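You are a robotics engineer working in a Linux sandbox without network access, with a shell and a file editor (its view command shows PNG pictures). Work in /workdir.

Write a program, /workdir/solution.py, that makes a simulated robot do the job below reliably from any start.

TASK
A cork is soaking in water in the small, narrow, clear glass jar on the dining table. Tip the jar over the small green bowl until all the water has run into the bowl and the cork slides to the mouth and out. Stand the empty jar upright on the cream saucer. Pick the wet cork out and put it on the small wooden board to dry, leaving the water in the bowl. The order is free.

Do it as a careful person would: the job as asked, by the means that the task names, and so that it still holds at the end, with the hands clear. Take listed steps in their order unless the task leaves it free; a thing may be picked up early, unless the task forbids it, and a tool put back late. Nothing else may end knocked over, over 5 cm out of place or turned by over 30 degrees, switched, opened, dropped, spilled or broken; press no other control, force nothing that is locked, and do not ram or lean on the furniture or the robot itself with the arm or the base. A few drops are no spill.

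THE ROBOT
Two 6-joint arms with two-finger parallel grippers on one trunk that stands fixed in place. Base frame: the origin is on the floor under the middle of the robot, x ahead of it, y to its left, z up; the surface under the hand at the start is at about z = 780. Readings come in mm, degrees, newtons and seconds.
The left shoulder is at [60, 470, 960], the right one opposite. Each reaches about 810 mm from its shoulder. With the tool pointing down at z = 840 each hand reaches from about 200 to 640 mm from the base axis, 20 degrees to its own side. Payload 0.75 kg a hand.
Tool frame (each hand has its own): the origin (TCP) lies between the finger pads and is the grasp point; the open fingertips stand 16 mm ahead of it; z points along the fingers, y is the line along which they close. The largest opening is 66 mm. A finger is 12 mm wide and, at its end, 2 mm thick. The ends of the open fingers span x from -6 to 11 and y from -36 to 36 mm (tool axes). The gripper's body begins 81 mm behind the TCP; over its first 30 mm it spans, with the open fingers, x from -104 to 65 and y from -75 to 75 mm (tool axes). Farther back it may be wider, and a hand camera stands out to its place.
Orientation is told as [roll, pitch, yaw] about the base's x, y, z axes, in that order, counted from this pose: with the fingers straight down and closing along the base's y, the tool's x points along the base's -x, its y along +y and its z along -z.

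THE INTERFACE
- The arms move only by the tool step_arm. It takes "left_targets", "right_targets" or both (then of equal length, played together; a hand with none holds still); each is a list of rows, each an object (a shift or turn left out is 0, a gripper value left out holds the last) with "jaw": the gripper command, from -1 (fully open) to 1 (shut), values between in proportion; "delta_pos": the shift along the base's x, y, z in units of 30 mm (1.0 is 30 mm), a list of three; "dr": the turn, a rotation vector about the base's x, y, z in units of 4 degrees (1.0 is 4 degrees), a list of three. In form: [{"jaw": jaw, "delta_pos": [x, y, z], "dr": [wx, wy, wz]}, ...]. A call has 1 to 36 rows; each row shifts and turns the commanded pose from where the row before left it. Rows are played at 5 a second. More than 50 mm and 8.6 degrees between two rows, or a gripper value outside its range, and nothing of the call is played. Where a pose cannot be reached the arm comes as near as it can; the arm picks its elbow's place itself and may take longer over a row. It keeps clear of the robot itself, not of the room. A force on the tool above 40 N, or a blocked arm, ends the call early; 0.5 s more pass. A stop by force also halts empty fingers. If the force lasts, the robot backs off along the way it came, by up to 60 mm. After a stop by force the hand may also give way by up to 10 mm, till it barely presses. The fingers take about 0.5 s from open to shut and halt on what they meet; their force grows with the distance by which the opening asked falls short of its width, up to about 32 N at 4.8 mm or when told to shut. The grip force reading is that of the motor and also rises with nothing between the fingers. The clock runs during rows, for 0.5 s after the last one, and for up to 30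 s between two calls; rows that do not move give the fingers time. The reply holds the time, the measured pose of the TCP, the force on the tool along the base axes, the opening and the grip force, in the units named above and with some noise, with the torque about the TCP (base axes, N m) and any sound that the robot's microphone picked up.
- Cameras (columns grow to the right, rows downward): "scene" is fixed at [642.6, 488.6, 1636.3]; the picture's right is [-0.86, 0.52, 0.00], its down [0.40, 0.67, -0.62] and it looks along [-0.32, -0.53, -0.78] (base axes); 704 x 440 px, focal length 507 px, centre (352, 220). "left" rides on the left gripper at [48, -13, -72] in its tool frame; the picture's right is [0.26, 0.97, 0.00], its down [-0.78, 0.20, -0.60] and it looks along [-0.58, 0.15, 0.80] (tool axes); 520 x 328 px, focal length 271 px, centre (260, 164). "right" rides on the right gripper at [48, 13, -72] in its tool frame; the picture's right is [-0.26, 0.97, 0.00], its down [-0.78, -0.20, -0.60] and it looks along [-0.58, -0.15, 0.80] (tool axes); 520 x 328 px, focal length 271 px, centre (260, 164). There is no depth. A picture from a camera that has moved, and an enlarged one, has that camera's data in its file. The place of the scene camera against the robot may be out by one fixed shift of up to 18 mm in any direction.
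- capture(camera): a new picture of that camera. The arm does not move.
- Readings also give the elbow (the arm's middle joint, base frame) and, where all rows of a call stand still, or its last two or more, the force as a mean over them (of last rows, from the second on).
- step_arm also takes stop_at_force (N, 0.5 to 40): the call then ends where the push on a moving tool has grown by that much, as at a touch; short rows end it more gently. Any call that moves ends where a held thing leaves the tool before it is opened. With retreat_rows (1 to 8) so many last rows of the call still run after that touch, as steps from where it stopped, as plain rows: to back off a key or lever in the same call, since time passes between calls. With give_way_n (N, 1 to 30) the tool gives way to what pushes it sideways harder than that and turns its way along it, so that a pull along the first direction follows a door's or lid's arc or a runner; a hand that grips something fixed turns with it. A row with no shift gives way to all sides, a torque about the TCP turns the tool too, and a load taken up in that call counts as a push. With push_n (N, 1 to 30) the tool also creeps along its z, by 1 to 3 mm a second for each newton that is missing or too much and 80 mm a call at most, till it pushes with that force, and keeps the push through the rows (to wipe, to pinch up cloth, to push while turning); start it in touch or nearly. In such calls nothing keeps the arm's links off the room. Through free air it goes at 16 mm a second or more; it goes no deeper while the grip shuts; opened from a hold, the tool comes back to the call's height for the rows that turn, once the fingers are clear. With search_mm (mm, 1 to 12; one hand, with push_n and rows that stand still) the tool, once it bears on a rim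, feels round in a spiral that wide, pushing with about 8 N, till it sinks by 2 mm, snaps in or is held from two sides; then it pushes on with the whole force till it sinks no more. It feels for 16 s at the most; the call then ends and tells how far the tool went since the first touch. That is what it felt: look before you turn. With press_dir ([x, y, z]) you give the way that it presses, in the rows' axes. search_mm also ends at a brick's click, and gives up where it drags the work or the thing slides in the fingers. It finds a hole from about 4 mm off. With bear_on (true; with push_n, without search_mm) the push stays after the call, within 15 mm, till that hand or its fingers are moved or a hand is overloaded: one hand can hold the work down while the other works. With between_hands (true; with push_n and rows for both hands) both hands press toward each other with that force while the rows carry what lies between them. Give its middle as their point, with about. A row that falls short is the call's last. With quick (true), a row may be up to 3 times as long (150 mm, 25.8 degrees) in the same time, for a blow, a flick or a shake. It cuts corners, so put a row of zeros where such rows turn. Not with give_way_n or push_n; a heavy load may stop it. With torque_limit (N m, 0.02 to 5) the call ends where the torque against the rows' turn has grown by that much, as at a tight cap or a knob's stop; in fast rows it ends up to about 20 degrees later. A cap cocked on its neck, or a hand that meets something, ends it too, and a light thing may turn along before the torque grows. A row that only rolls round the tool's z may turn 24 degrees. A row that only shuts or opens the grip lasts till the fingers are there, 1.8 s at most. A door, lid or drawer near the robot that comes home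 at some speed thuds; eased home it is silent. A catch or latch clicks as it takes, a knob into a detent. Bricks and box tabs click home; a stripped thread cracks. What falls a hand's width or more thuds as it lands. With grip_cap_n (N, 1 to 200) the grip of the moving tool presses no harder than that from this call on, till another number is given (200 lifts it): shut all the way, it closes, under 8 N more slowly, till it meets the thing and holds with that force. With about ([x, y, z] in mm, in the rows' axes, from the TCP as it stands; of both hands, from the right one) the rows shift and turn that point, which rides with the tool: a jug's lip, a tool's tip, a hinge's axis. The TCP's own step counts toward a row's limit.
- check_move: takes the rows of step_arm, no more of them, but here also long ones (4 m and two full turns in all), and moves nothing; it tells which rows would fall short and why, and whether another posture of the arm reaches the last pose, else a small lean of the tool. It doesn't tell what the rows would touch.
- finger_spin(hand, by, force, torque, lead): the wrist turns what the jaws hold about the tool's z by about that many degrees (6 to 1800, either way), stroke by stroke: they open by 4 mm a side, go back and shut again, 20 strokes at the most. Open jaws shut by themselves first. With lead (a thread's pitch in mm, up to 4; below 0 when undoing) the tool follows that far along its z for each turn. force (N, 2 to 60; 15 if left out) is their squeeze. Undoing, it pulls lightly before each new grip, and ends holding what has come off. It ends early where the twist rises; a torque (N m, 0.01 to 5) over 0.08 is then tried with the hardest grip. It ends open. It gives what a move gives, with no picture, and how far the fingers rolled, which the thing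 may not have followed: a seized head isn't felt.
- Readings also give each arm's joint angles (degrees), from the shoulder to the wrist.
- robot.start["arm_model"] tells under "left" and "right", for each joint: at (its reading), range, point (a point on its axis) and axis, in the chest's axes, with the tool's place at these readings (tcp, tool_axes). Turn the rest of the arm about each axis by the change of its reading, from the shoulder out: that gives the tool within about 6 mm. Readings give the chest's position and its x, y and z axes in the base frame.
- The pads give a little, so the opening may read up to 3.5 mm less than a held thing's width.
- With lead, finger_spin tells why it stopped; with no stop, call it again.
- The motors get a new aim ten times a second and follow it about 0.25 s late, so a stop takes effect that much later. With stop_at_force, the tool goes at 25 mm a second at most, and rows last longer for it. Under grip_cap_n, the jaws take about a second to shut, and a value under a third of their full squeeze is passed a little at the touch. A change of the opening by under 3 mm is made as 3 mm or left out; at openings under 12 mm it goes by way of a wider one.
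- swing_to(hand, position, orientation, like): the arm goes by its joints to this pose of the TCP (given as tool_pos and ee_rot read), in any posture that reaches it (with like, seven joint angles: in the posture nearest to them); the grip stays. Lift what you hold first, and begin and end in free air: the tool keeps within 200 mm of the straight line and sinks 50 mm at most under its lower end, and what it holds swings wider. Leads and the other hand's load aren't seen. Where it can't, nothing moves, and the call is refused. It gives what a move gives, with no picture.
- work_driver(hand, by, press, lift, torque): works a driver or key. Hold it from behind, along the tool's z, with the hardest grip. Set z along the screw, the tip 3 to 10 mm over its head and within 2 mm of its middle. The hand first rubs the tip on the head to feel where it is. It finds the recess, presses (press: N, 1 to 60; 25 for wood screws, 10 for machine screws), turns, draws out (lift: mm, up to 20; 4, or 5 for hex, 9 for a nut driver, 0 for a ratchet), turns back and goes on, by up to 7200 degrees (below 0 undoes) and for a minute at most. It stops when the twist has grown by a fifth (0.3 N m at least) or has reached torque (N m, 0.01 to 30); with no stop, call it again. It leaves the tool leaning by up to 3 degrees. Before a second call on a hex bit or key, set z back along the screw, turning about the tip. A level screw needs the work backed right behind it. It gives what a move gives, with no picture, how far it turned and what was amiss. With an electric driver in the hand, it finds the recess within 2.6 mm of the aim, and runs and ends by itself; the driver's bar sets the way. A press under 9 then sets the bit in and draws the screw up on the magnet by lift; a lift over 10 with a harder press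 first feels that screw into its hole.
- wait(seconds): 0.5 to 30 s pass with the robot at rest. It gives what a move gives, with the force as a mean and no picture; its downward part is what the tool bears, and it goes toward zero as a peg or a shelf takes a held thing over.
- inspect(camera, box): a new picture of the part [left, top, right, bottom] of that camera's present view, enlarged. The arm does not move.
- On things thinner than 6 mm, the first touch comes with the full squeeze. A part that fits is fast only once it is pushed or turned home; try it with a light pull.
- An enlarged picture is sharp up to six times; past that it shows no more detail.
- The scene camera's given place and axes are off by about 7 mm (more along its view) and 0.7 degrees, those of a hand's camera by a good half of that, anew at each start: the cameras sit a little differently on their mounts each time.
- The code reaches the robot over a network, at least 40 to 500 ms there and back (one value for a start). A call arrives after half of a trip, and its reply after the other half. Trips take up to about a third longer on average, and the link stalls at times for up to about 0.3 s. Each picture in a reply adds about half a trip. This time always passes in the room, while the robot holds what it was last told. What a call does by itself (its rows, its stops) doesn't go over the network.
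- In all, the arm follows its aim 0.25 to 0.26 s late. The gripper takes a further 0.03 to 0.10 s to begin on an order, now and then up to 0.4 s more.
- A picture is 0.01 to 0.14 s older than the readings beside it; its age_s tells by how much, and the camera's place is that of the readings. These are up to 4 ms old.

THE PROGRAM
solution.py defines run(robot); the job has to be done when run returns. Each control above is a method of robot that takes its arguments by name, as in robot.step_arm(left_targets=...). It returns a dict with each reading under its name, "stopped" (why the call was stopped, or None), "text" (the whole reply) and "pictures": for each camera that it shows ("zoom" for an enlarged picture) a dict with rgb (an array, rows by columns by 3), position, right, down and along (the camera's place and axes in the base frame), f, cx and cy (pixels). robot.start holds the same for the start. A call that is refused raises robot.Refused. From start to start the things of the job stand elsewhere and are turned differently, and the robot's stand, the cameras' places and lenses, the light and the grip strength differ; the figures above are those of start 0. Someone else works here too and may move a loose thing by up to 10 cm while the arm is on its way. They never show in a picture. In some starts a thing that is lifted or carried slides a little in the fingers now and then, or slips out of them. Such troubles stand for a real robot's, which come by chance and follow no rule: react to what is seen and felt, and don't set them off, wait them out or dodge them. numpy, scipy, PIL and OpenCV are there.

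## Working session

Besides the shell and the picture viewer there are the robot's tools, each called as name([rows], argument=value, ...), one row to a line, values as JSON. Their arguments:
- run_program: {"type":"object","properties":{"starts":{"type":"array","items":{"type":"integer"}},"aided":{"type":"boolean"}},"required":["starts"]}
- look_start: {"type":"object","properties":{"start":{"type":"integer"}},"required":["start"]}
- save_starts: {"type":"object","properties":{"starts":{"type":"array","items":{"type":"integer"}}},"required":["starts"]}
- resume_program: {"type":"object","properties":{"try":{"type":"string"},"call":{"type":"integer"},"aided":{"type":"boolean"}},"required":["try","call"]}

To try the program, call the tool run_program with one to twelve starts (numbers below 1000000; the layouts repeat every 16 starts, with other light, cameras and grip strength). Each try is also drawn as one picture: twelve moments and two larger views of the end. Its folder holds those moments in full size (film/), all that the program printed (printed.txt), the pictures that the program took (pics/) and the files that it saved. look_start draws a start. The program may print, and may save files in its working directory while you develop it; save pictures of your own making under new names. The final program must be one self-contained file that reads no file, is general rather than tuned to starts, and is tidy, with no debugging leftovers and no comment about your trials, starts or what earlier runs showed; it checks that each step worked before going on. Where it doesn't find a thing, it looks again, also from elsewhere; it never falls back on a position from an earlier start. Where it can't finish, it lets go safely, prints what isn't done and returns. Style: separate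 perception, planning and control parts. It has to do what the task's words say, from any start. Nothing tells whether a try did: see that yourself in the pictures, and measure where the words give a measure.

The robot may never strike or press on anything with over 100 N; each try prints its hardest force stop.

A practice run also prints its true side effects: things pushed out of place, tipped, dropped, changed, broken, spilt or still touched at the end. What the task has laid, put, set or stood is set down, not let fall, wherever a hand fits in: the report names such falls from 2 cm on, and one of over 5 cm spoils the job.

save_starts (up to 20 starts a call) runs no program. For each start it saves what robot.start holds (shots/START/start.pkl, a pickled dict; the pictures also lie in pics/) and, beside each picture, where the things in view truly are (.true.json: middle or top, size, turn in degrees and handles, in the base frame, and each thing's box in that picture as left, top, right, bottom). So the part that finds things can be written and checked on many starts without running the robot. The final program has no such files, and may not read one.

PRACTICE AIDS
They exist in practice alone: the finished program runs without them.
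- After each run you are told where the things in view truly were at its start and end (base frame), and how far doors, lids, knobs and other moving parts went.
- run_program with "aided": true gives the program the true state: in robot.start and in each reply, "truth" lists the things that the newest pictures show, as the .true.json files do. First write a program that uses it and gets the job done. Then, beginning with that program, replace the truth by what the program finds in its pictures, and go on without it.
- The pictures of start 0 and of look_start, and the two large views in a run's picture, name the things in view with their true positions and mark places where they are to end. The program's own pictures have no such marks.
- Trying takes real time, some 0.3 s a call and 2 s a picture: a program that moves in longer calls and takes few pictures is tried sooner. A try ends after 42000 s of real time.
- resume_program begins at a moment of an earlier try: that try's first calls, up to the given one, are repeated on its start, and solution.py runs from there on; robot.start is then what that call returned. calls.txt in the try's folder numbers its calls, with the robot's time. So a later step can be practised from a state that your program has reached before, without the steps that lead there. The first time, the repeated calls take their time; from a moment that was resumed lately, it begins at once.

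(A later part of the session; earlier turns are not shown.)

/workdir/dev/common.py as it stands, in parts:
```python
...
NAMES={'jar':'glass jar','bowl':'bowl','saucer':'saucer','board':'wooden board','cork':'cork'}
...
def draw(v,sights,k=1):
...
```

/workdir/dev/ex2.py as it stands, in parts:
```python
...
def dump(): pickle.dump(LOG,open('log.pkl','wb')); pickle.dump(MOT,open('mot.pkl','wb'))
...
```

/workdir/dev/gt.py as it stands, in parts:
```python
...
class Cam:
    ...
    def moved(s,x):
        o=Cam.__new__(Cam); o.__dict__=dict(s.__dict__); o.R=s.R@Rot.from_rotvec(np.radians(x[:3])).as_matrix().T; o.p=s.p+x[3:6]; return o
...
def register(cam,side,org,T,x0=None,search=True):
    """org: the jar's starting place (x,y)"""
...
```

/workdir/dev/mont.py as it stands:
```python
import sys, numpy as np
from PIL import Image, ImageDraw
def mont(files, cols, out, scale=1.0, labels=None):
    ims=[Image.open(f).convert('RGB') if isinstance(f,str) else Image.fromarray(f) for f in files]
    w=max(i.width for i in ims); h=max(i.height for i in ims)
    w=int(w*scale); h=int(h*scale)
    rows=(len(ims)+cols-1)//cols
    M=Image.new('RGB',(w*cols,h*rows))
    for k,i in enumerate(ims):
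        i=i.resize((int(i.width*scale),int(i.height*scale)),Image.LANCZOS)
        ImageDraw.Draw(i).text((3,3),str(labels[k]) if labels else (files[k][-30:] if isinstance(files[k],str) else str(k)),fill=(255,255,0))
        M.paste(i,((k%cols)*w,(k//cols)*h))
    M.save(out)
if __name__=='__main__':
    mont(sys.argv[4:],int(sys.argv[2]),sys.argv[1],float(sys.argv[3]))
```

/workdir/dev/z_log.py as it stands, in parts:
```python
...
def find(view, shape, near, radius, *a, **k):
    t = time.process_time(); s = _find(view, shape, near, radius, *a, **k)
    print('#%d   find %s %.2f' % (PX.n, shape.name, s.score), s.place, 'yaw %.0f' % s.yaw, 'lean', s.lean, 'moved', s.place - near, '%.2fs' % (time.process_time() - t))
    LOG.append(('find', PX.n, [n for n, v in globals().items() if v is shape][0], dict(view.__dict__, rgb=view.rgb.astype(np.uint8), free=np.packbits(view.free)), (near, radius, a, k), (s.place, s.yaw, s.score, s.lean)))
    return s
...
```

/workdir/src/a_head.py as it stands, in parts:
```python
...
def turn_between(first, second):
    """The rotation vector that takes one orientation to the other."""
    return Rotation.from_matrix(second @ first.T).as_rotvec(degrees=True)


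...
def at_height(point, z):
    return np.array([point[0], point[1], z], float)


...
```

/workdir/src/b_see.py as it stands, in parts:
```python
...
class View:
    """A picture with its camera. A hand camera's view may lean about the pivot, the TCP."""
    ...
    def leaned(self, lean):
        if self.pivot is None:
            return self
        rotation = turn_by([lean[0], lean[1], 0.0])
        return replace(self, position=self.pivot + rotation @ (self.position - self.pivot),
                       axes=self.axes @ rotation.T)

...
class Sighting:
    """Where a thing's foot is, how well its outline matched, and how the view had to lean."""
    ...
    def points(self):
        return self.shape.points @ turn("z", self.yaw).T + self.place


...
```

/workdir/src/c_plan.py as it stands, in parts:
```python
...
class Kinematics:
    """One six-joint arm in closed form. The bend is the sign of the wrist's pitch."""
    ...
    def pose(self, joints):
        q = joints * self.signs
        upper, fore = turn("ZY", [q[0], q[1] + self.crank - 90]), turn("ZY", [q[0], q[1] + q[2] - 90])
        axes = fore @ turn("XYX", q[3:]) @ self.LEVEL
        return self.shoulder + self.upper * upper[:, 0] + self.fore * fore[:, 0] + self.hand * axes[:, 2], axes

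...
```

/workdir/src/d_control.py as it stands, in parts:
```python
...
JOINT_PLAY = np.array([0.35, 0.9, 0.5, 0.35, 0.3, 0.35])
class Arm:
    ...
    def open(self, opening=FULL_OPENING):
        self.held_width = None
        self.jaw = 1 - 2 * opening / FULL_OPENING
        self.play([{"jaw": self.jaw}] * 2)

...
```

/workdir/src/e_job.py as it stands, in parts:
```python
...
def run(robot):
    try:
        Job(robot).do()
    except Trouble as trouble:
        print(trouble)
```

```bash
cd /workdir/dev; cat > an_f2.py <<'EOF'
from common import *
d,side=sys.argv[1:3]
LOG=pickle.load(open(f'/workdir/runs/{d}/log.pkl','rb')); k=Kinematics(LOG[0][1],side); print(LOG[0][1][side+'_ee_rot'])
C={x[1]:x[4] for x in LOG if x[0]=='call'}
for m in [x for x in LOG if x[0]=='move' and x[2]==side]:
    pa,Ra=k.pose(m[6]); p,R=k.pose(m[5]); e=turn_between(Ra,R); jr=np.delete(C[m[1]][side+'_joint angles'],2)
    print(m[1],'dq',m[5]-m[3],'| q-aim',m[5]-m[6],'| pos',p-pa,'rot base',e,'tool',R.T@e,'| read-ik',np.abs(jr-m[5]).max().round(1),'q6 %.0f'%m[5][5],'F',np.array(C[m[1]][side+'_wrist_force']))
EOF
python an_f2.py 004_start1 right
```

```text
[-0.7, 0.4, 0.1]
1 dq [-36.7 -21.7  32.6   1.4 -11.1 -61.4] | q-aim [-1.   1.4 -1.3  1.   1.2 -0.8] | pos [ 3.6 -0.6 -0.9] rot base [ 0.5  1.5 -0.2] tool [-1.1  1.2  0.2] | read-ik 0.1 q6 -1 F [12.8  6.6  6.9]
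40 dq [ 27.4  37.5 -36.9  -1.9   0.2   1.5] | q-aim [-0.8 -0.1 -0.1  1.3  0.7 -0.5] | pos [ 0.6 -3.4  1.4] rot base [ 0.4  1.4 -0.4] tool [-1.3  0.6  0.4] | read-ik 0.1 q6 0 F [-13.6 -18.   -7.1]
43 dq [  0.7   6.7   5.6   0.7 -13.4  -3.2] | q-aim [-0.7 -1.4  1.3  1.  -0.2 -0.6] | pos [ 0.4 -5.1  6.2] rot base [ 0.8  0.6 -0.3] tool [-0.9 -0.3  0.3] | read-ik 0.2 q6 -3 F [2.9 3.4 6.1]
46 dq [-0.3  5.3 -1.8 -1.1 -3.1 15.3] | q-aim [-0.2 -0.9  1.8  1.  -0.2 -0.6] | pos [-5.4 -3.8 -0. ] rot base [0.1 1.2 0.2] tool [-0.8  0.9 -0.2] | read-ik 0.1 q6 12 F [-13.3 -17.6   1. ]
48 dq [ -0.4   5.5 -10.4   1.6   5.7 -58.8] | q-aim [-0.3 -0.2  0.4  1.3  1.1 -0.3] | pos [-4.  -3.1  0.4] rot base [-0.2  1.7 -0.3] tool [-1.7 -0.1  0.3] | read-ik 0.1 q6 -47 F [-15.6 -19.4  -0.5]
49 dq [ 0.6 -0.3  2.  -1.5 -2.1  0.2] | q-aim [-0.6  2.  -0.1  1.4  1.5 -1.1] | pos [ -4.6  -7.2 -19.3] rot base [-1.8  3.2  0.2] tool [-3.4  1.3 -0.2] | read-ik 0.1 q6 -47 F [19.4 23.6 -1.8]
50 dq [-0.9 -0.4 -0.6  0.8  0.4  0.3] | q-aim [-0.3  2.   0.9  1.   1.1 -0.9] | pos [ -7.2  -8.3 -24.2] rot base [-2.4  3.2  0.4] tool [-3.5  2.  -0.4] | read-ik 0.0 q6 -46 F [-2.2 -1.6 -8.7]
51 dq [ 0.9  0.2  1.2 -0.5 -3.  -0.6] | q-aim [-0.6 -1.1 -0.6  1.5  2.1 -0.6] | pos [-0.3 -2.  14.1] rot base [ 0.6  1.3 -0.4] tool [-1.2 -0.8  0.4] | read-ik 0.1 q6 -47 F [ 4.5  5.3 16.1]
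52 dq [-0.6 -0.1  0.2  1.1 -0.9  0.4] | q-aim [-0.1 -2.9 -1.1  1.6  2.1 -1.4] | pos [-0.8  6.8 33.6] rot base [2.4 0.  0.9] tool [ 0.2 -2.4 -0.8] | read-ik 0.1 q6 -46 F [ 9.6 14.2 29.6]
55 dq [-0.3 -0.5 -9.4  0.3 11.2  0.7] | q-aim [-0.2  3.2 -1.2  1.1  1.8 -0.7] | pos [ -4.1  -2.8 -25.8] rot base [-2.3  3.3  0.4] tool [-3.5  2.  -0.3] | read-ik 0.1 q6 -45 F [-1.1 -1.8 -8.2]
57 dq [-0.2 -0.1 -7.   0.2  7.5  0.5] | q-aim [-0.5  0.8 -0.1  1.3  1.3 -0.4] | pos [-2.6 -3.6 -7.7] rot base [-0.7  2.2 -0. ] tool [-2.3  0.5  0.1] | read-ik 0.1 q6 -45 F [-14.3 -18.   -5.6]
58 dq [ -0.  -17.9  20.6  -2.   -2.1  44.5] | q-aim [-0.5  1.9 -0.6  1.1  0.4 -0.7] | pos [  1.2   1.3 -13.9] rot base [-0.7  2.   0.2] tool [-1.1  1.8 -0.2] | read-ik 0.1 q6 -0 F [17.  19.2  3.5]
61 dq [ 1.1 12.1 -3.6  1.5 -8.8  0.4] | q-aim [-0.5 -0.7  1.1  1.  -0.1 -0.5] | pos [-1.2 -3.5  1.1] rot base [ 0.4  0.9 -0.2] tool [-1.   0.3  0.2] | read-ik 0.1 q6 0 F [-15.3 -20.2  -2.9]
64 dq [-0.9  5.8 -0.8 -1.8 -3.9 38.6] | q-aim [-0.1 -1.5  2.7  0.5 -1.2 -0.4] | pos [-4.1 -3.8  0.3] rot base [0.3 0.4 0.2] tool [-0.3  0.4 -0.2] | read-ik 0.0 q6 39 F [-15.  -19.    0.9]
66 dq [ 1.   0.9 -1.6  1.2  1.3 25.6] | q-aim [-0.  -1.6  3.2 -0.2 -1.6  0.2] | pos [-2.8 -5.  -0.2] rot base [-0.1 -0.2 -0.2] tool [ 0.  -0.2  0.2] | read-ik 0.2 q6 64 F [-15.8 -20.9  -0.8]
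67 dq [-1.1  0.1 -0.2 -0.  -0.8 -1.1] | q-aim [ 0.3 -1.8  3.5 -0.2 -1.7  0.4] | pos [-6.  -3.6 -0.7] rot base [-0.2 -0.1 -0. ] tool [ 0.1 -0.1  0. ] | read-ik 0.1 q6 63 F [-14.6 -16.3  -0.2]
68 dq [ 0.7 -0.  -0.2  0.1  0.9  0.8] | q-aim [-0.1 -1.9  3.6 -0.1 -2.  -0.1] | pos [-2.8 -5.   0. ] rot base [ 0.1 -0.2  0.1] tool [-0.2 -0.2 -0.1] | read-ik 0.1 q6 64 F [-16.  -21.7  -0.7]
69 dq [-0.8  1.3  0.9 -0.  -2.6 -0.9] | q-aim [ 0.2 -1.7  2.4 -0.  -1.5 -0.1] | pos [-2.6 -0.8  4.5] rot base [ 0.6 -0.5  0.3] tool [-0.8 -0.4 -0.3] | read-ik 0.0 q6 63 F [1.6 3.6 5.1]
70 dq [ 0.9  0.   1.  -0.2 -0.8  1.5] | q-aim [-0.1 -1.8  3.  -0.1 -2.   0. ] | pos [-1.  -3.3  2.2] rot base [ 0.5 -0.6 -0.1] tool [-0.7 -0.5  0.1] | read-ik 0.1 q6 65 F [5. 6. 5.]
71 dq [-0.6  0.3 -0.2  0.1 -0.1 -0.5] | q-aim [ 0.  -1.8  3.6 -0.  -1.6  0.2] | pos [-4.8 -5.5 -0.6] rot base [-0.1  0.1 -0.2] tool [0.1 0.1 0.2] | read-ik 0.1 q6 64 F [-13.6 -15.6   0.9]
72 dq [ 0.6  0.   0.1 -0.  -1.  -0.1] | q-aim [-0.1 -2.1  3.5 -0.  -2.1  0.1] | pos [-1.9 -4.1  2.8] rot base [ 0.6 -0.5 -0.2] tool [-0.7 -0.3  0.2] | read-ik 0.1 q6 64 F [-0.8 -1.4  4.1]
75 dq [ 0.5 -4.1 -8.2 -0.1 13.1  0. ] | q-aim [-0.   0.2  4.3 -0.1 -2.5 -0.1] | pos [ -4.   -6.1 -24.8] rot base [-1.7  1.2  0.1] tool [ 1.9  0.8 -0.1] | read-ik 0.1 q6 64 F [-1.4 -2.5 -8.3]
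77 dq [ 0.  -0.1 -6.2 -0.   6.4  0. ] | q-aim [ 0.   0.2  4.  -0.2 -2.1 -0. ] | pos [ -2.8  -4.3 -23.1] rot base [-1.8  1.2  0. ] tool [ 2.   0.8 -0. ] | read-ik 0.1 q6 64 F [-1.8 -3.4 -8.4]
78 dq [ -3.5 -10.4   9.1   1.6   2.2 -64.1] | q-aim [-0.3  1.6  0.1  1.1  0.2  0.1] | pos [ -0.7   0.7 -15.5] rot base [-0.7  2.1 -0.3] tool [-1.1  2.   0.3] | read-ik 0.1 q6 0 F [18.3 21.2  5. ]
81 dq [  2.9   7.6   2.8  -1.8 -12.7  -3.8] | q-aim [-0.5 -0.4 -0.8  1.3  1.2 -0.5] | pos [-0.  -0.4  7.7] rot base [ 0.8  1.  -0.2] tool [-1.3 -0.1  0.3] | read-ik 0.1 q6 -4 F [4.5 3.7 6.5]
84 dq [-1.2  5.   1.1  0.7 -6.5 27.9] | q-aim [-0.2 -1.5  2.4  0.7 -1.3 -0.6] | pos [-2.3 -2.8  2.3] rot base [0.7 0.3 0.2] tool [-0.7 -0.1 -0.2] | read-ik 0.0 q6 24 F [ -9.7 -11.7   1.7]
86 dq [ 0.1  2.2 -3.5 -2.3  0.1 87. ] | q-aim [ 0.2 -1.   2.  -0.9 -0.7  0.5] | pos [-2.4 -3.8  0.1] rot base [-0.7 -0.5 -0. ] tool [-0.1 -0.9 -0. ] | read-ik 0.1 q6 111 F [-16.7 -21.8  -1.2]
87 dq [-0.2 -0.   0.9  2.3 -0.3 -1.1] | q-aim [ 0.6  1.2  1.7 -1.3 -0.7  1.1] | pos [ -5.7  -5.1 -20.7] rot base [-2.4  0.4 -0.3] tool [ 1.6 -1.9  0.2] | read-ik 0.1 q6 110 F [15.8 18.5 -3.6]
88 dq [-0.2 -0.5 -0.8  0.1 -0.2  0.5] | q-aim [ 0.7  1.   2.7 -1.2 -1.1  0.8] | pos [ -8.7  -5.8 -25. ] rot base [-2.8  0.9  0.1] tool [ 2.1 -2.  -0.2] | read-ik 0.1 q6 111 F [-2.7 -2.2 -8. ]
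89 dq [-0.3  0.5  2.   0.2 -2.3 -0.8] | q-aim [ 0.6 -1.8  2.2 -1.  -0.8  1.1] | pos [-4.3 -0.9  6.4] rot base [-0.3 -0.9 -0.3] tool [-0.7 -0.7  0.3] | read-ik 0.1 q6 110 F [2.5 5.  5.8]
90 dq [ 0.7  1.6 -0.7 -1.1 -0.5  0.9] | q-aim [ 0.4 -1.5  2.8 -1.1 -0.6  1. ] | pos [-5.3 -5.4  0.6] rot base [-1.2 -0.3 -0.3] tool [ 0.3 -1.2  0.2] | read-ik 0.1 q6 111 F [-15.  -19.3   2.5]
91 dq [-0.5  0.4  0.5  0.6 -0.8 -0.7] | q-aim [ 0.6 -1.4  2.  -1.2 -0.9  1. ] | pos [-4.  -1.   3.4] rot base [-0.5 -1.  -0.1] tool [-0.6 -0.9  0. ] | read-ik 0.1 q6 110 F [-6.4 -6.3  1.4]
92 dq [-0.1  0.4 -0.   0.1 -0.1 -0. ] | q-aim [ 0.6 -1.3  1.8 -1.1 -0.5  0.3] | pos [-4.1 -1.7  3.5] rot base [-0.7 -0.7  0.5] tool [-0.3 -0.9 -0.6] | read-ik 0.1 q6 110 F [-0.8 -0.1  4.8]
93 dq [-0.   0.   0.3  0.  -0.3  0.4] | q-aim [ 0.5  0.3  2.  -1.  -0.4  0.7] | pos [ -7.5  -6.  -13.5] rot base [-2.1  0.5  0.1] tool [ 1.5 -1.6 -0.2] | read-ik 0.2 q6 110 F [-5.4 -5.  -4.4]
95 dq [ -0.1  -4.1 -11.7  -0.1  16.5   0.2] | q-aim [ 0.5  1.   2.2 -1.1 -0.6  0.7] | pos [ -4.6  -4.3 -21.6] rot base [-2.7  0.9 -0.2] tool [ 2.1 -1.9  0.2] | read-ik 0.1 q6 111 F [-3.  -2.8 -7.5]
96 dq [-0.   0.  -9.   0.1  8.2 -0.5] | q-aim [ 0.4 -2.   4.  -1.  -1.9  0.2] | pos [-2.8 -2.5 -0.8] rot base [-0.7 -0.8 -0. ] tool [-0.3 -1.  -0. ] | read-ik 0.1 q6 110 F [-16.3 -20.3  -6.4]
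97 dq [ -7.2 -36.3  50.3   0.2 -13.7  -7.2] | q-aim [ 0.6  0.9  0.1 -1.   0.1  0.8] | pos [-0.6  1.  -7. ] rot base [-1.4  0.1 -0. ] tool [ 0.8 -1.2 -0. ] | read-ik 0.1 q6 103 F [13.8 12.9  4.5]
99 dq [ -3.9   5.9   7.7   0.3 -14.   -3.5] | q-aim [ 0.3 -1.4  0.4 -0.8  0.3  0.5] | pos [-1.3 -1.5  8.8] rot base [-0.2 -1.   0.1] tool [-0.8 -0.6 -0.1] | read-ik 0.1 q6 100 F [2.2 2.4 6. ]
101 dq [-4.3 -1.7  2.9  0.  -0.3 -4.3] | q-aim [ 0.5  0.8  0.2 -0.8  0.2  0.8] | pos [-2.3 -0.5 -6.7] rot base [-1.3  0.6  0. ] tool [ 1.1 -0.9 -0. ] | read-ik 0.1 q6 95 F [15.8 11.3 -0.4]
102 dq [-0.1 -0.2  0.1 -0.  -0.  -0.1] | q-aim [ 0.5  0.9  0.1 -0.8  0.1  0.9] | pos [-2.  -0.1 -7.5] rot base [-1.3  0.6 -0.1] tool [ 1.1 -0.9  0.1] | read-ik 0.2 q6 95 F [14.7 11.1 -0.1]
103 dq [ -0.2   7.4   7.7   0.  -15.6  -0.3] | q-aim [ 0.3 -1.7  0.9 -0.9 -0.3  0.9] | pos [-1.2 -0.7  8.3] rot base [-0.  -1.2  0. ] tool [-1.1 -0.6 -0. ] | read-ik 0.1 q6 95 F [2.4 1.7 5.7]
104 dq [ 0.5  1.3 -0.7  0.1 -0.1  0. ] | q-aim [ 0.  -1.5  1.8 -0.9 -0.2  0.8] | pos [-5.1 -6.2  3.6] rot base [-0.6 -0.3 -0.3] tool [ 0.  -0.7  0.3] | read-ik 0.0 q6 95 F [-11.9  -8.7   2.6]
105 dq [-0.3  0.6  0.2 -0.1 -0.4  0.1] | q-aim [ 0.4 -1.4  0.8 -1.  -0.   1. ] | pos [-1.9 -0.7  7.1] rot base [-0.3 -0.9  0. ] tool [-0.7 -0.7 -0.1] | read-ik 0.2 q6 95 F [3.7 2.7 5.8]
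106 dq [ 0.   0.2  0.2 -0.  -0.6  0. ] | q-aim [ 0.4 -1.7  0.9 -1.   0.   1. ] | pos [-1.6 -0.5  9.1] rot base [-0.2 -1.1  0. ] tool [-0.9 -0.7 -0.1] | read-ik 0.2 q6 95 F [ 3.1  3.7 10.2]
107 dq [-0.1  0.2  0.2  0.1 -0.6 -0.1] | q-aim [ 0.3 -2.   0.9 -0.9  0.   1. ] | pos [-1.2 -0.6 11.1] rot base [ 0.  -1.2 -0.1] tool [-1.1 -0.6  0. ] | read-ik 0.1 q6 95 F [ 3.5  2.8 15.1]
108 dq [ 0.  -0.   0.2 -0.  -0.5  0. ] | q-aim [ 0.3 -2.5  1.  -0.9  0.2  1. ] | pos [-0.7 -0.4 14.7] rot base [ 0.2 -1.5 -0.1] tool [-1.4 -0.6  0. ] | read-ik 0.1 q6 95 F [ 3.7  2.7 16.8]
110 dq [-0.  -5.2 -2.9 -0.1  8.7  0. ] | q-aim [ 0.3  0.5  1.8 -0.9 -0.4  0.8] | pos [ -7.8  -5.9 -11.9] rot base [-1.6  1.  -0.1] tool [ 1.7 -0.9  0.1] | read-ik 0.0 q6 95 F [-1.2 -1.3 -9.6]
112 dq [ 4.3 -4.1 -7.  -0.2 11.6  4.1] | q-aim [ 0.2  0.5  1.4 -1.2 -0.2  0.6] | pos [ -3.7  -5.8 -11.1] rot base [-1.9  0.7 -0.1] tool [ 1.5 -1.4  0. ] | read-ik 0.1 q6 99 F [ 2.1  1.5 -7.6]
```

```bash
cd /workdir/dev; cat > an_f3.py <<'EOF'
from common import *
from scipy.optimize import minimize
D=[]
for d in sys.argv[1:]:
  LOG=pickle.load(open(f'/workdir/runs/{d}/log.pkl','rb'))
  for side in ('left','right'):
    k=Kinematics(LOG[0][1],side); M=[m for m in LOG if m[0]=='move' and m[2]==side and m[10] and m[8].any() and np.abs(m[5]-m[4]).max()<3]
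    if len(M)>4: D.append((d,side,k,M))
def errs(k,M,play,mode):
    E=[]; prev=None
    for m in M:
        qn=m[6]-m[8]*play
        if prev is not None:
            if mode=='joint': e=k.pose(m[5])[0]-k.pose(qn+prev[0])[0]
            else: e=k.pose(m[5])[0]-k.pose(qn)[0]-prev[1]
            E.append(e)
        prev=(m[5]-qn,k.pose(m[5])[0]-k.pose(qn)[0])
    return np.array(E)
for mode in ('joint','cart'):
  for d,side,k,M in D:
    f=lambda x:np.linalg.norm(errs(k,M,np.r_[x,0,0,0],mode),axis=1).mean()
    o=minimize(f,[.1,1,.3],method='Nelder-Mead',options=dict(xatol=.02,fatol=.02)); 
    print(mode,d,side,len(M),'play',o.x.round(2).tolist(),'err %.1f'%o.fun,'| used %.1f'%np.linalg.norm(errs(k,M,JOINT_PLAY,mode),axis=1).mean(),'| fixed',np.abs(errs(k,M,np.array([.08,1.0,.33,0,0,0]),mode)).mean(0))
EOF
python an_f3.py 004_start1 004_start8 004_start13
```

```text
joint 004_start1 left 21 play [0.08, 1.01, 0.47] err 2.9 | used 3.8 | fixed [0.8 1.2 2.6]
joint 004_start1 right 35 play [0.09, 1.13, 0.48] err 3.8 | used 5.7 | fixed [1.2 1.5 3.4]
joint 004_start8 left 15 play [0.13, 1.11, 0.43] err 3.0 | used 5.7 | fixed [0.9 1.3 3.3]
joint 004_start13 left 22 play [0.1, 1.05, 0.4] err 3.4 | used 5.0 | fixed [1.  1.  2.9]
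joint 004_start13 right 16 play [0.19, 0.99, 0.32] err 3.1 | used 3.4 | fixed [1.9 1.3 1.9]
cart 004_start1 left 21 play [0.08, 1.01, 0.41] err 3.7 | used 4.4 | fixed [0.9 1.3 3. ]
cart 004_start1 right 35 play [0.1, 1.1, 0.46] err 3.9 | used 5.5 | fixed [1.2 1.4 3.4]
cart 004_start8 left 15 play [0.14, 1.12, 0.41] err 3.7 | used 5.9 | fixed [1.3 1.4 3.5]
cart 004_start13 left 22 play [0.1, 1.07, 0.32] err 4.1 | used 5.7 | fixed [1.1 1.  3.5]
cart 004_start13 right 16 play [0.21, 0.99, 0.32] err 3.3 | used 3.6 | fixed [1.9 1.6 2. ]
```

```bash
cd /workdir/dev; cat > replay.py <<'EOF'
"""replay logged finds with the present perception code: replay.py filter run..."""
from common import *
import S as M
def finds(d):
    LOG=pickle.load(open(f'/workdir/runs/{d}/log.pkl','rb')); C={x[1]:x[4] for x in LOG if x[0]=='call'}
    for x in LOG:
        if x[0]=='find':
            v=dict(x[3]); h,w=v['rgb'].shape[:2]; v['rgb']=v['rgb'].astype(np.float32); v['free']=np.unpackbits(v['free'])[:h*w].reshape(h,w)>0
            T={t['name']:t for t in C.get(x[1],LOG[0][1]).get('truth',[])}
            yield x[1],x[2],View(**v),x[4],x[5],T
if __name__=='__main__':
    ims=[];lab=[]; redo=sys.argv[1].endswith('+'); want=sys.argv[1].strip('+').split(',')
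    for d in sys.argv[2:]:
        for n,name,v,(near,radius,a,k),(place,yaw,score,lean),T in finds(d):
            if not any(w in name for w in want) or v.pivot is None: continue
            s=Sighting(getattr(M,name),place,yaw,score,lean)
            if redo: s=find(v,s.shape,near,radius,*a,**k); print(d,n,name,'%.2f -> %.2f'%(score,s.score),s.place-place,s.lean)
            ims.append(draw(v,[s])); lab.append(f'{d} #{n}')
    mont(ims,4,'/workdir/dev/m0.png',min(.9,(5*328/(328*((len(ims)+3)//4)))**.5),lab)
EOF
python replay.py CORK 004_start1 004_start13
```

```text
(no output)
```

View /workdir/dev/m0.png

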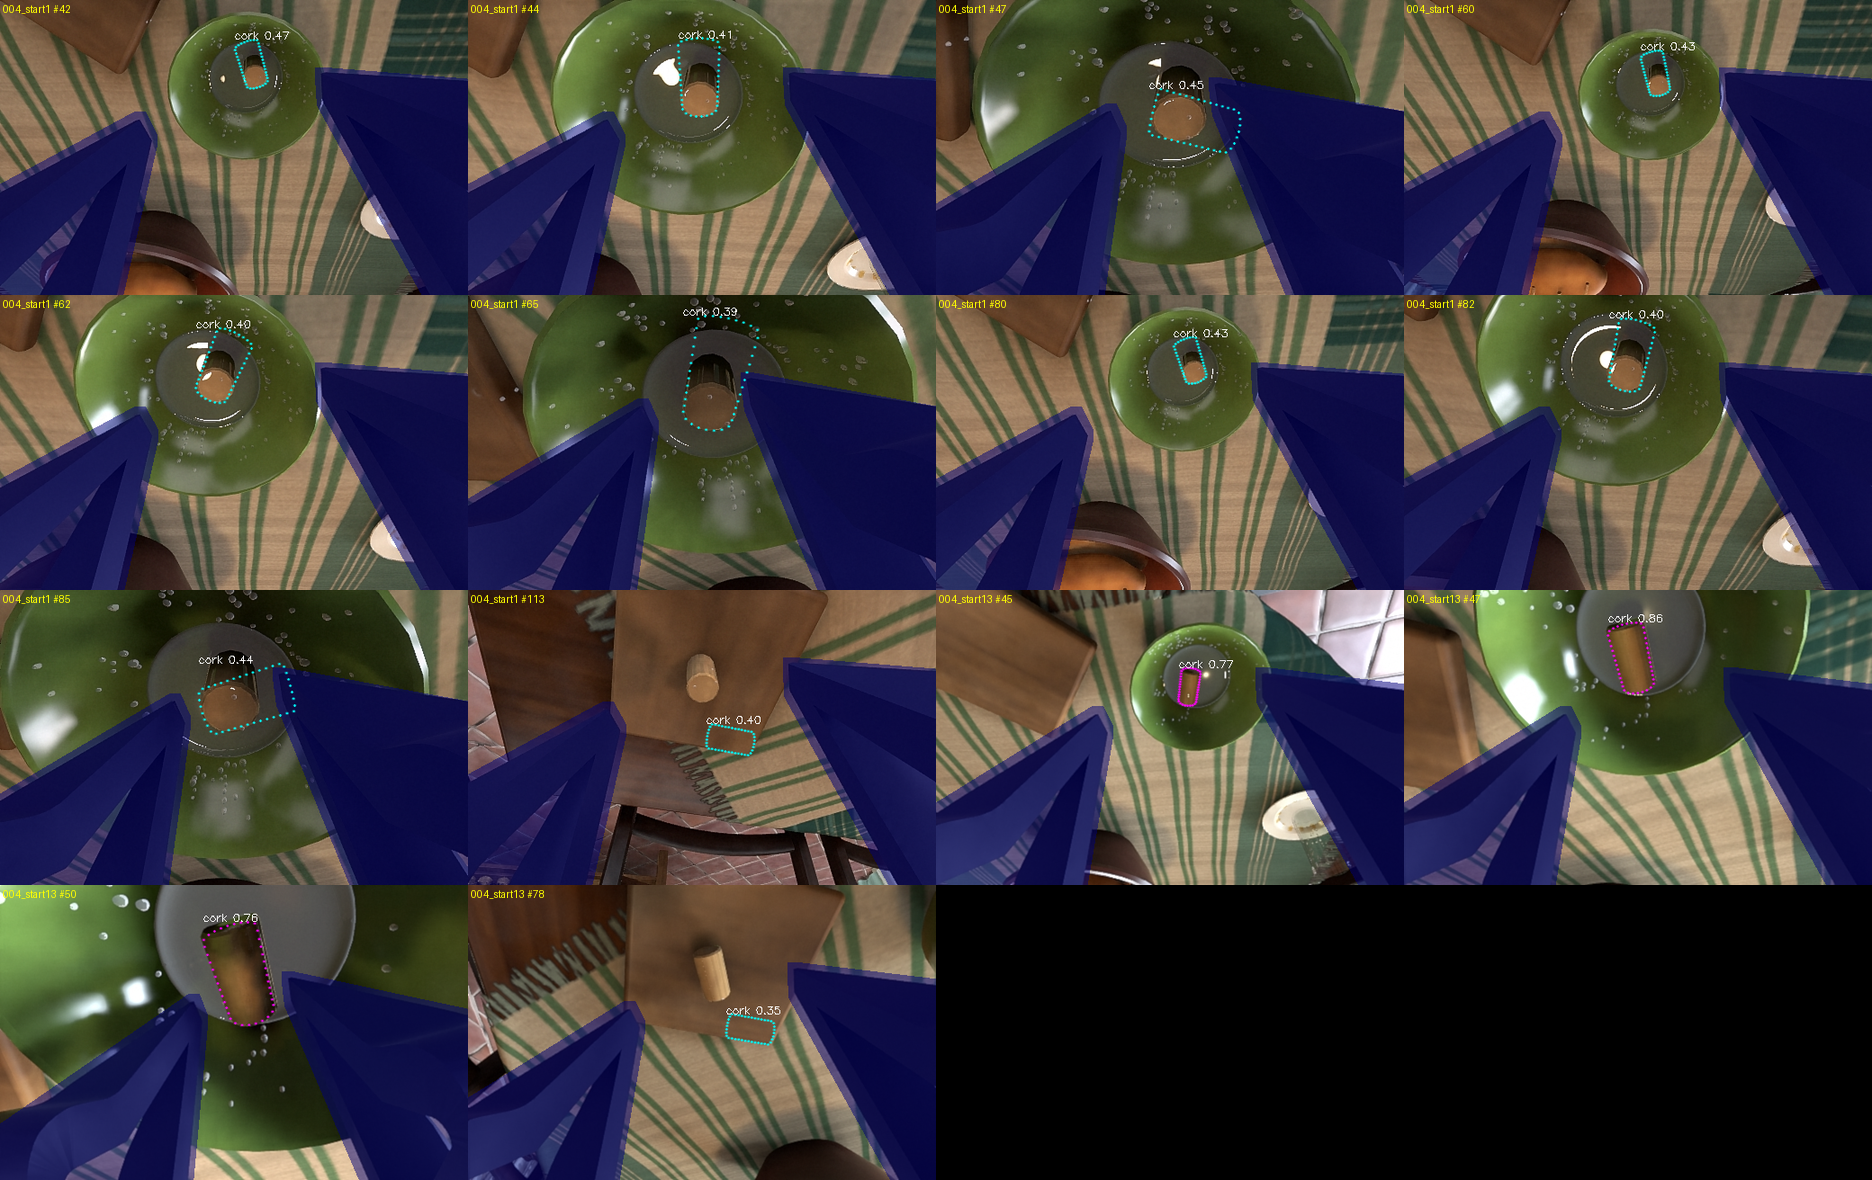

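```bash
cd /workdir/dev; cat > an_f4.py <<'EOF'
from common import *
for d in sys.argv[1:]:
  LOG=pickle.load(open(f'/workdir/runs/{d}/log.pkl','rb')); C={x[1]:x[4] for x in LOG if x[0]=='call'}
  for side in ('left','right'):
    k=Kinematics(LOG[0][1],side); M=[m for m in LOG if m[0]=='move' and m[2]==side and m[10]]
    if len(M)<4: continue
    b=np.array([m[5][2]-k.crank for m in M]); F=np.array([np.linalg.norm(C[m[1]][side+'_wrist_force']) for m in M])
    print(d,side,' '.join('%d:%s'%(lo,'%.0f'%F[(b>=lo)&(b<lo+6)].max() if ((b>=lo)&(b<lo+6)).any() else '-') for lo in range(12,100,6)))
EOF
python an_f4.py 004_start1 004_start8 004_start13
cat > evalf.py <<'EOF'
"""errors of the finds against cloth-registered cameras: evalf.py filter[+] run..."""
from replay import *
def truecam(d,n,v,T,org,side):
    f=f'/workdir/runs/{d}/gt.pkl'; G=pickle.load(open(f,'rb')) if os.path.exists(f) else {}
    c=gt.Cam(dict(rgb=v.rgb,position=v.position,right=v.axes[0],down=v.axes[1],along=v.axes[2],f=v.focal,cx=v.centre[0]+.5,cy=v.centre[1]+.5))
    if n not in G:
        old=gt.finger_mask; gt.finger_mask=lambda s:~v.free
        G[n]=gt.register(c,side,org,[t for t in T.values() if 'foot_top_z' in t]); gt.finger_mask=old; pickle.dump(G,open(f,'wb'))
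    return c.moved(G[n][0]),G[n][1]
if __name__=='__main__':
  redo=sys.argv[1].endswith('+'); want=sys.argv[1].strip('+').split(',')
  for d in sys.argv[2:]:
    s0=int(d.split('start')[1])%16; T={t['name']:t for t in json.load(open(f'/workdir/shots/{s0}/pics/000_scene.true.json'))['things']}; org=np.array(T['glass jar']['centre'])
    for n,name,v,(near,radius,a,k),(place,yaw,score,lean),Tn in finds(d):
        T.update(Tn)
        if not any(w in name for w in want) or v.pivot is None: continue
        s=Sighting(getattr(M,name),place,yaw,score,lean)
        if redo: s=find(v,s.shape,near,radius,*a,**k)
        t,q=truecam(d,n,v,T,org,'left'); l=v.leaned(s.lean); back=lambda P:t.p+t.R.T@(l.axes@(P-l.position))
        P=s.points(); mid=at_height(s.place,(P[:,2].max()+P[:,2].min())/2); tl=turn_between(v.axes.T,t.R.T)
        print(d,'#%d'%n,name,'%.2f'%s.score,'err',back(mid)-T[NAMES[s.shape.name]]['centre'],'dist %.0f'%np.linalg.norm(mid-v.position),'lean',s.lean,'true',tl,'pivot err',t.p+t.R.T@(v.axes@(v.pivot-v.position))-v.pivot,'q %.2f'%q)
EOF
python evalf.py JAR,BOWL,SAUCER,BOARD,CORK 004_start13 004_start8 004_start1
```

```text
004_start1 left 12:- 18:- 24:- 30:- 36:- 42:- 48:- 54:- 60:- 66:20 72:18 78:5 84:- 90:- 96:-
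004_start1 right 12:- 18:27 24:24 30:9 36:28 42:31 48:26 54:- 60:- 66:- 72:19 78:19 84:16 90:6 96:-
004_start8 left 12:33 18:25 24:32 30:20 36:27 42:- 48:- 54:- 60:- 66:- 72:- 78:- 84:18 90:15 96:-
004_start13 left 12:- 18:- 24:- 30:- 36:- 42:9 48:22 54:21 60:- 66:- 72:15 78:18 84:- 90:- 96:-
004_start13 right 12:- 18:- 24:- 30:- 36:- 42:- 48:- 54:- 60:- 66:9 72:14 78:18 84:15 90:7 96:-
004_start13 #3 JAR 0.71 err [ 2.4 -0.7 -5.3] dist 282 lean [-1.6  0.1] true [-0.8  2.2  3.3] pivot err [ 2.9 10.1 -4.2] q 0.97
004_start13 #5 JAR 0.84 err [ 0.2 -1.2 -4.5] dist 211 lean [-2.1  0.2] true [-1.1  2.1  3.3] pivot err [ 5.5 11.9 -4.5] q 0.98
004_start13 #7 JAR 0.78 err [-2.3 -2.9 -4.9] dist 161 lean [-2.4  1. ] true [-1.2  1.5  3.7] pivot err [ 5.6 11.6 -3.5] q 0.98
004_start13 #16 BOWL 0.58 err [-2.2 -3.7  6. ] dist 295 lean [-0.6  1.3] true [-0.   3.8  2.6] pivot err [ 8.3  4.8 -1.8] q 0.96
004_start13 #18 BOWL 0.68 err [1.1 2.  1.5] dist 222 lean [-3.4 -1. ] true [-0.6  2.1  2.4] pivot err [ 8.  11.8 -8. ] q 0.94
004_start13 #27 SAUCER 0.93 err [-1.5  1.8  0.5] dist 324 lean [0.8 0.7] true [-1.5  1.9  3.3] pivot err [ 1.1 13.3 -3.7] q 0.98
004_start13 #29 SAUCER 0.94 err [-2.3 -5.6 -1.6] dist 232 lean [0.8 0.6] true [-2.6  3.3  0.4] pivot err [ 8.8 10.7 -3.9] q 0.96
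004_start13 #40 JAR 0.59 err [-1.   0.4  2.8] dist 232 lean [-0.3  2.4] true [-1.3  1.4  3.7] pivot err [ 2.6 14.1 -2.9] q 0.99
004_start13 #44 BOWL 0.80 err [-0.9 -3.2  4.2] dist 273 lean [ 2.7 -1.7] true [-0.4 -0.2  1.7] pivot err [ 0.9  0.3 -3.2] q 0.98
004_start13 #45 LYING_CORK 0.77 err [  6.5   4.7 -14.5] dist 311 lean [ 4.4 -3.2] true [-0.4 -0.2  1.7] pivot err [ 1.   0.4 -3. ] q 0.98
004_start13 #47 LYING_CORK 0.86 err [  5.5   0.1 -12.6] dist 177 lean [ 4.8 -3.1] true [-0.4 -0.3  1.7] pivot err [ 0.5 -0.5 -3.8] q 0.99
004_start13 #47 BOWL 0.52 err [-1.  -1.7  5.2] dist 142 lean [ 1.  -6.4] true [-0.4 -0.3  1.7] pivot err [ 0.5 -0.5 -3.8] q 0.99
004_start13 #50 LYING_CORK 0.76 err [-116.1   61.9   22.7] dist 117 lean [ 4.  -1.6] true [  9.8  -7.9 -18.1] pivot err [-124.7   53.6   28. ] q 0.26
004_start13 #62 BOARD 0.79 err [ 1.2 -1.3 -3. ] dist 313 lean [-0.5 -0.3] true [-0.4  0.3  1.7] pivot err [ 4.3  0.6 -2.1] q 0.91
004_start13 #64 BOARD 0.64 err [ 1.1 -0.7 -2.1] dist 221 lean [-0.6 -0.5] true [-0.4  0.4  1.7] pivot err [ 3.9  0.5 -2.1] q 0.96
004_start13 #78 LYING_CORK 0.35 err [48.4 48.2 -0.3] dist 240 lean [-0.6 -0.2] true [-0.3  0.1  1.8] pivot err [ 3.1  0.1 -2.8] q 1.00
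004_start8 #3 JAR 0.76 err [ 0.1  0.8 -1.5] dist 282 lean [ 0.4 -1.1] true [ 1.  -0.8 -1.5] pivot err [ 3.  -0.4 -3.8] q 0.96
004_start8 #5 JAR 0.93 err [-0.1 -0.2 -0.1] dist 201 lean [ 0.3 -0.8] true [ 1.2 -0.8 -1.3] pivot err [ 0.7 -0.6 -4.7] q 0.96
004_start8 #7 JAR 0.85 err [-3.7 -2.9  0.9] dist 166 lean [ 1.  -0.6] true [ 1.2 -0.8 -1.2] pivot err [-2.1 -2.7 -5.2] q 0.96
004_start8 #16 BOWL 0.64 err [-0.  -2.  -1.1] dist 298 lean [-2.4  0. ] true [ 0.4 -1.  -1.7] pivot err [ 3.9  0.  -5.5] q 0.99
004_start8 #18 BOWL 0.80 err [ 0.4 -0.9  2.3] dist 228 lean [-5.6  0.1] true [ 0.8 -0.9 -1.6] pivot err [ 3.7  0.1 -4.9] q 0.98
004_start1 #3 JAR 0.81 err [-0.7  0.6  3.4] dist 253 lean [-0.  -1.3] true [ 0.9 -2.3 -1.8] pivot err [ -4.1 -11.5  -0.8] q 0.89
004_start1 #5 JAR 0.90 err [-1.6 -0.8  1.1] dist 195 lean [ 0.2 -1.8] true [ 0.7 -1.6 -2.5] pivot err [ -5.8 -13.8  -1.6] q 0.96
004_start1 #7 JAR 0.87 err [-2.  -1.3  1.5] dist 144 lean [ 0.2 -1.3] true [ 0.5 -1.2 -2.9] pivot err [ -7.1 -15.   -2.5] q 0.97
004_start1 #15 BOWL 0.57 err [-25.9  18.3  87.6] dist 278 lean [ 0.4 -0.2] true [31.3 11.6 -5.5] pivot err [  8.8 -94.5  49.1] q 0.61
004_start1 #17 BOWL 0.65 err [ -11.7    2.7 -153.5] dist 207 lean [-1.4 -1.5] true [-22.5   0.5   2.6] pivot err [ -11.8   45.8 -169. ] q -0.04
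004_start1 #26 SAUCER 0.96 err [-1.7  0.8  1.7] dist 312 lean [ 1.2 -1.3] true [ 1.1 -1.9 -2.1] pivot err [ -0.9 -10.1   1.8] q 0.96
004_start1 #28 SAUCER 0.94 err [-1.5  0.9 -1. ] dist 215 lean [ 1.6 -1.2] true [ 0.4 -0.8 -3.2] pivot err [ -1.  -12.3  -1.9] q 0.99
004_start1 #37 JAR 0.58 err [-1.5  1.   2.8] dist 223 lean [ 1.3 -0.6] true [ 0.8 -1.7 -2.6] pivot err [ -0.4 -11.    1.2] q 0.99
004_start1 #41 BOWL 0.71 err [-0.2 -3.   3.6] dist 250 lean [ 1.2 -1.3] true [-1.5 -1.3  1.1] pivot err [ 1.6  1.4 -3.7] q 0.99
004_start1 #42 LYING_CORK 0.47 err [-1.5 -4.9 -6.4] dist 260 lean [ 1.8 -1.7] true [-1.5 -1.3  1.1] pivot err [ 1.6  1.5 -3.8] q 0.99
004_start1 #44 LYING_CORK 0.41 err [-5.6 -6.5  6. ] dist 155 lean [ 1.9 -2. ] true [-1.4 -1.4  1.4] pivot err [ 1.3  2.2 -4.1] q 0.99
004_start1 #44 BOWL 0.37 err [-2.6 -1.6  4.2] dist 159 lean [ 2.4 -1. ] true [-1.4 -1.4  1.4] pivot err [ 1.3  2.2 -4.1] q 0.99
004_start1 #47 LYING_CORK 0.45 err [ 9.1 11.   0.7] dist 125 lean [ 2.2 -2.1] true [-0.5 -1.8  1.4] pivot err [ 2.3  0.3 -4.6] q 0.97
004_start1 #59 BOWL 0.77 err [-0.5 -1.7  1.6] dist 269 lean [ 1.5 -0.3] true [-1.5 -1.3  1.1] pivot err [ 2.   1.8 -3.6] q 0.99
004_start1 #60 LYING_CORK 0.43 err [-1.8 -6.  -1.8] dist 271 lean [ 1.8 -0.5] true [-1.5 -1.3  1.1] pivot err [ 1.9  1.7 -3.6] q 0.99
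004_start1 #62 LYING_CORK 0.40 err [-6.3 -1.7  3.8] dist 167 lean [ 1.8 -1.1] true [-1.5 -1.3  1.3] pivot err [ 1.5  1.9 -4.3] q 0.99
004_start1 #62 BOWL 0.59 err [-2.2 -1.8  5.2] dist 167 lean [-1.7 -4.2] true [-1.5 -1.3  1.3] pivot err [ 1.5  1.9 -4.3] q 0.99
004_start1 #65 LYING_CORK 0.39 err [-25.8  11.4  27.6] dist 106 lean [ 1.6 -1.9] true [-0.1 -1.3 -6.6] pivot err [-15.3   8.8  13.8] q 0.23
004_start1 #79 BOWL 0.82 err [-1.1 -1.9  1.9] dist 259 lean [1.1 0.2] true [-1.5 -1.3  0.9] pivot err [ 1.5  1.7 -4. ] q 0.99
004_start1 #80 LYING_CORK 0.43 err [-2.  -3.8 -7.2] dist 269 lean [ 1.6 -0.1] true [-1.5 -1.3  0.9] pivot err [ 1.6  1.7 -4. ] q 0.99
004_start1 #82 LYING_CORK 0.40 err [-3.8 -1.5 -3.1] dist 173 lean [ 1.7 -0.7] true [-1.5 -1.3  1.2] pivot err [ 1.7  2.1 -4.2] q 0.99
004_start1 #82 BOWL 0.48 err [-2.5 -2.3  6.1] dist 164 lean [-2.2 -5.1] true [-1.5 -1.3  1.2] pivot err [ 1.7  2.1 -4.2] q 0.99
004_start1 #85 LYING_CORK 0.44 err [28.8 18.8 15. ] dist 119 lean [ 1.5 -0.8] true [15.  -7.8 -8.7] pivot err [17.6  2.7  8.6] q 0.89
004_start1 #98 BOARD 0.53 err [  1.5  -3.3 -13.4] dist 305 lean [ 0.2 -0.4] true [-7.3 -0.6 -0.9] pivot err [  3.4  15.1 -18.3] q 0.86
004_start1 #100 BOARD 0.43 err [ 6.6 -6.6 -6.9] dist 216 lean [-0.1 -0.1] true [-9.7 11.8 -4.9] pivot err [ 42.3  11.2 -18.1] q 0.82
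004_start1 #113 LYING_CORK 0.40 err [ 46.4 -57.3  -5.6] dist 234 lean [ 0.3 -0.6] true [-1.5 -0.4  1.7] pivot err [ 4.5 -1.2 -3.1] q 0.87
```

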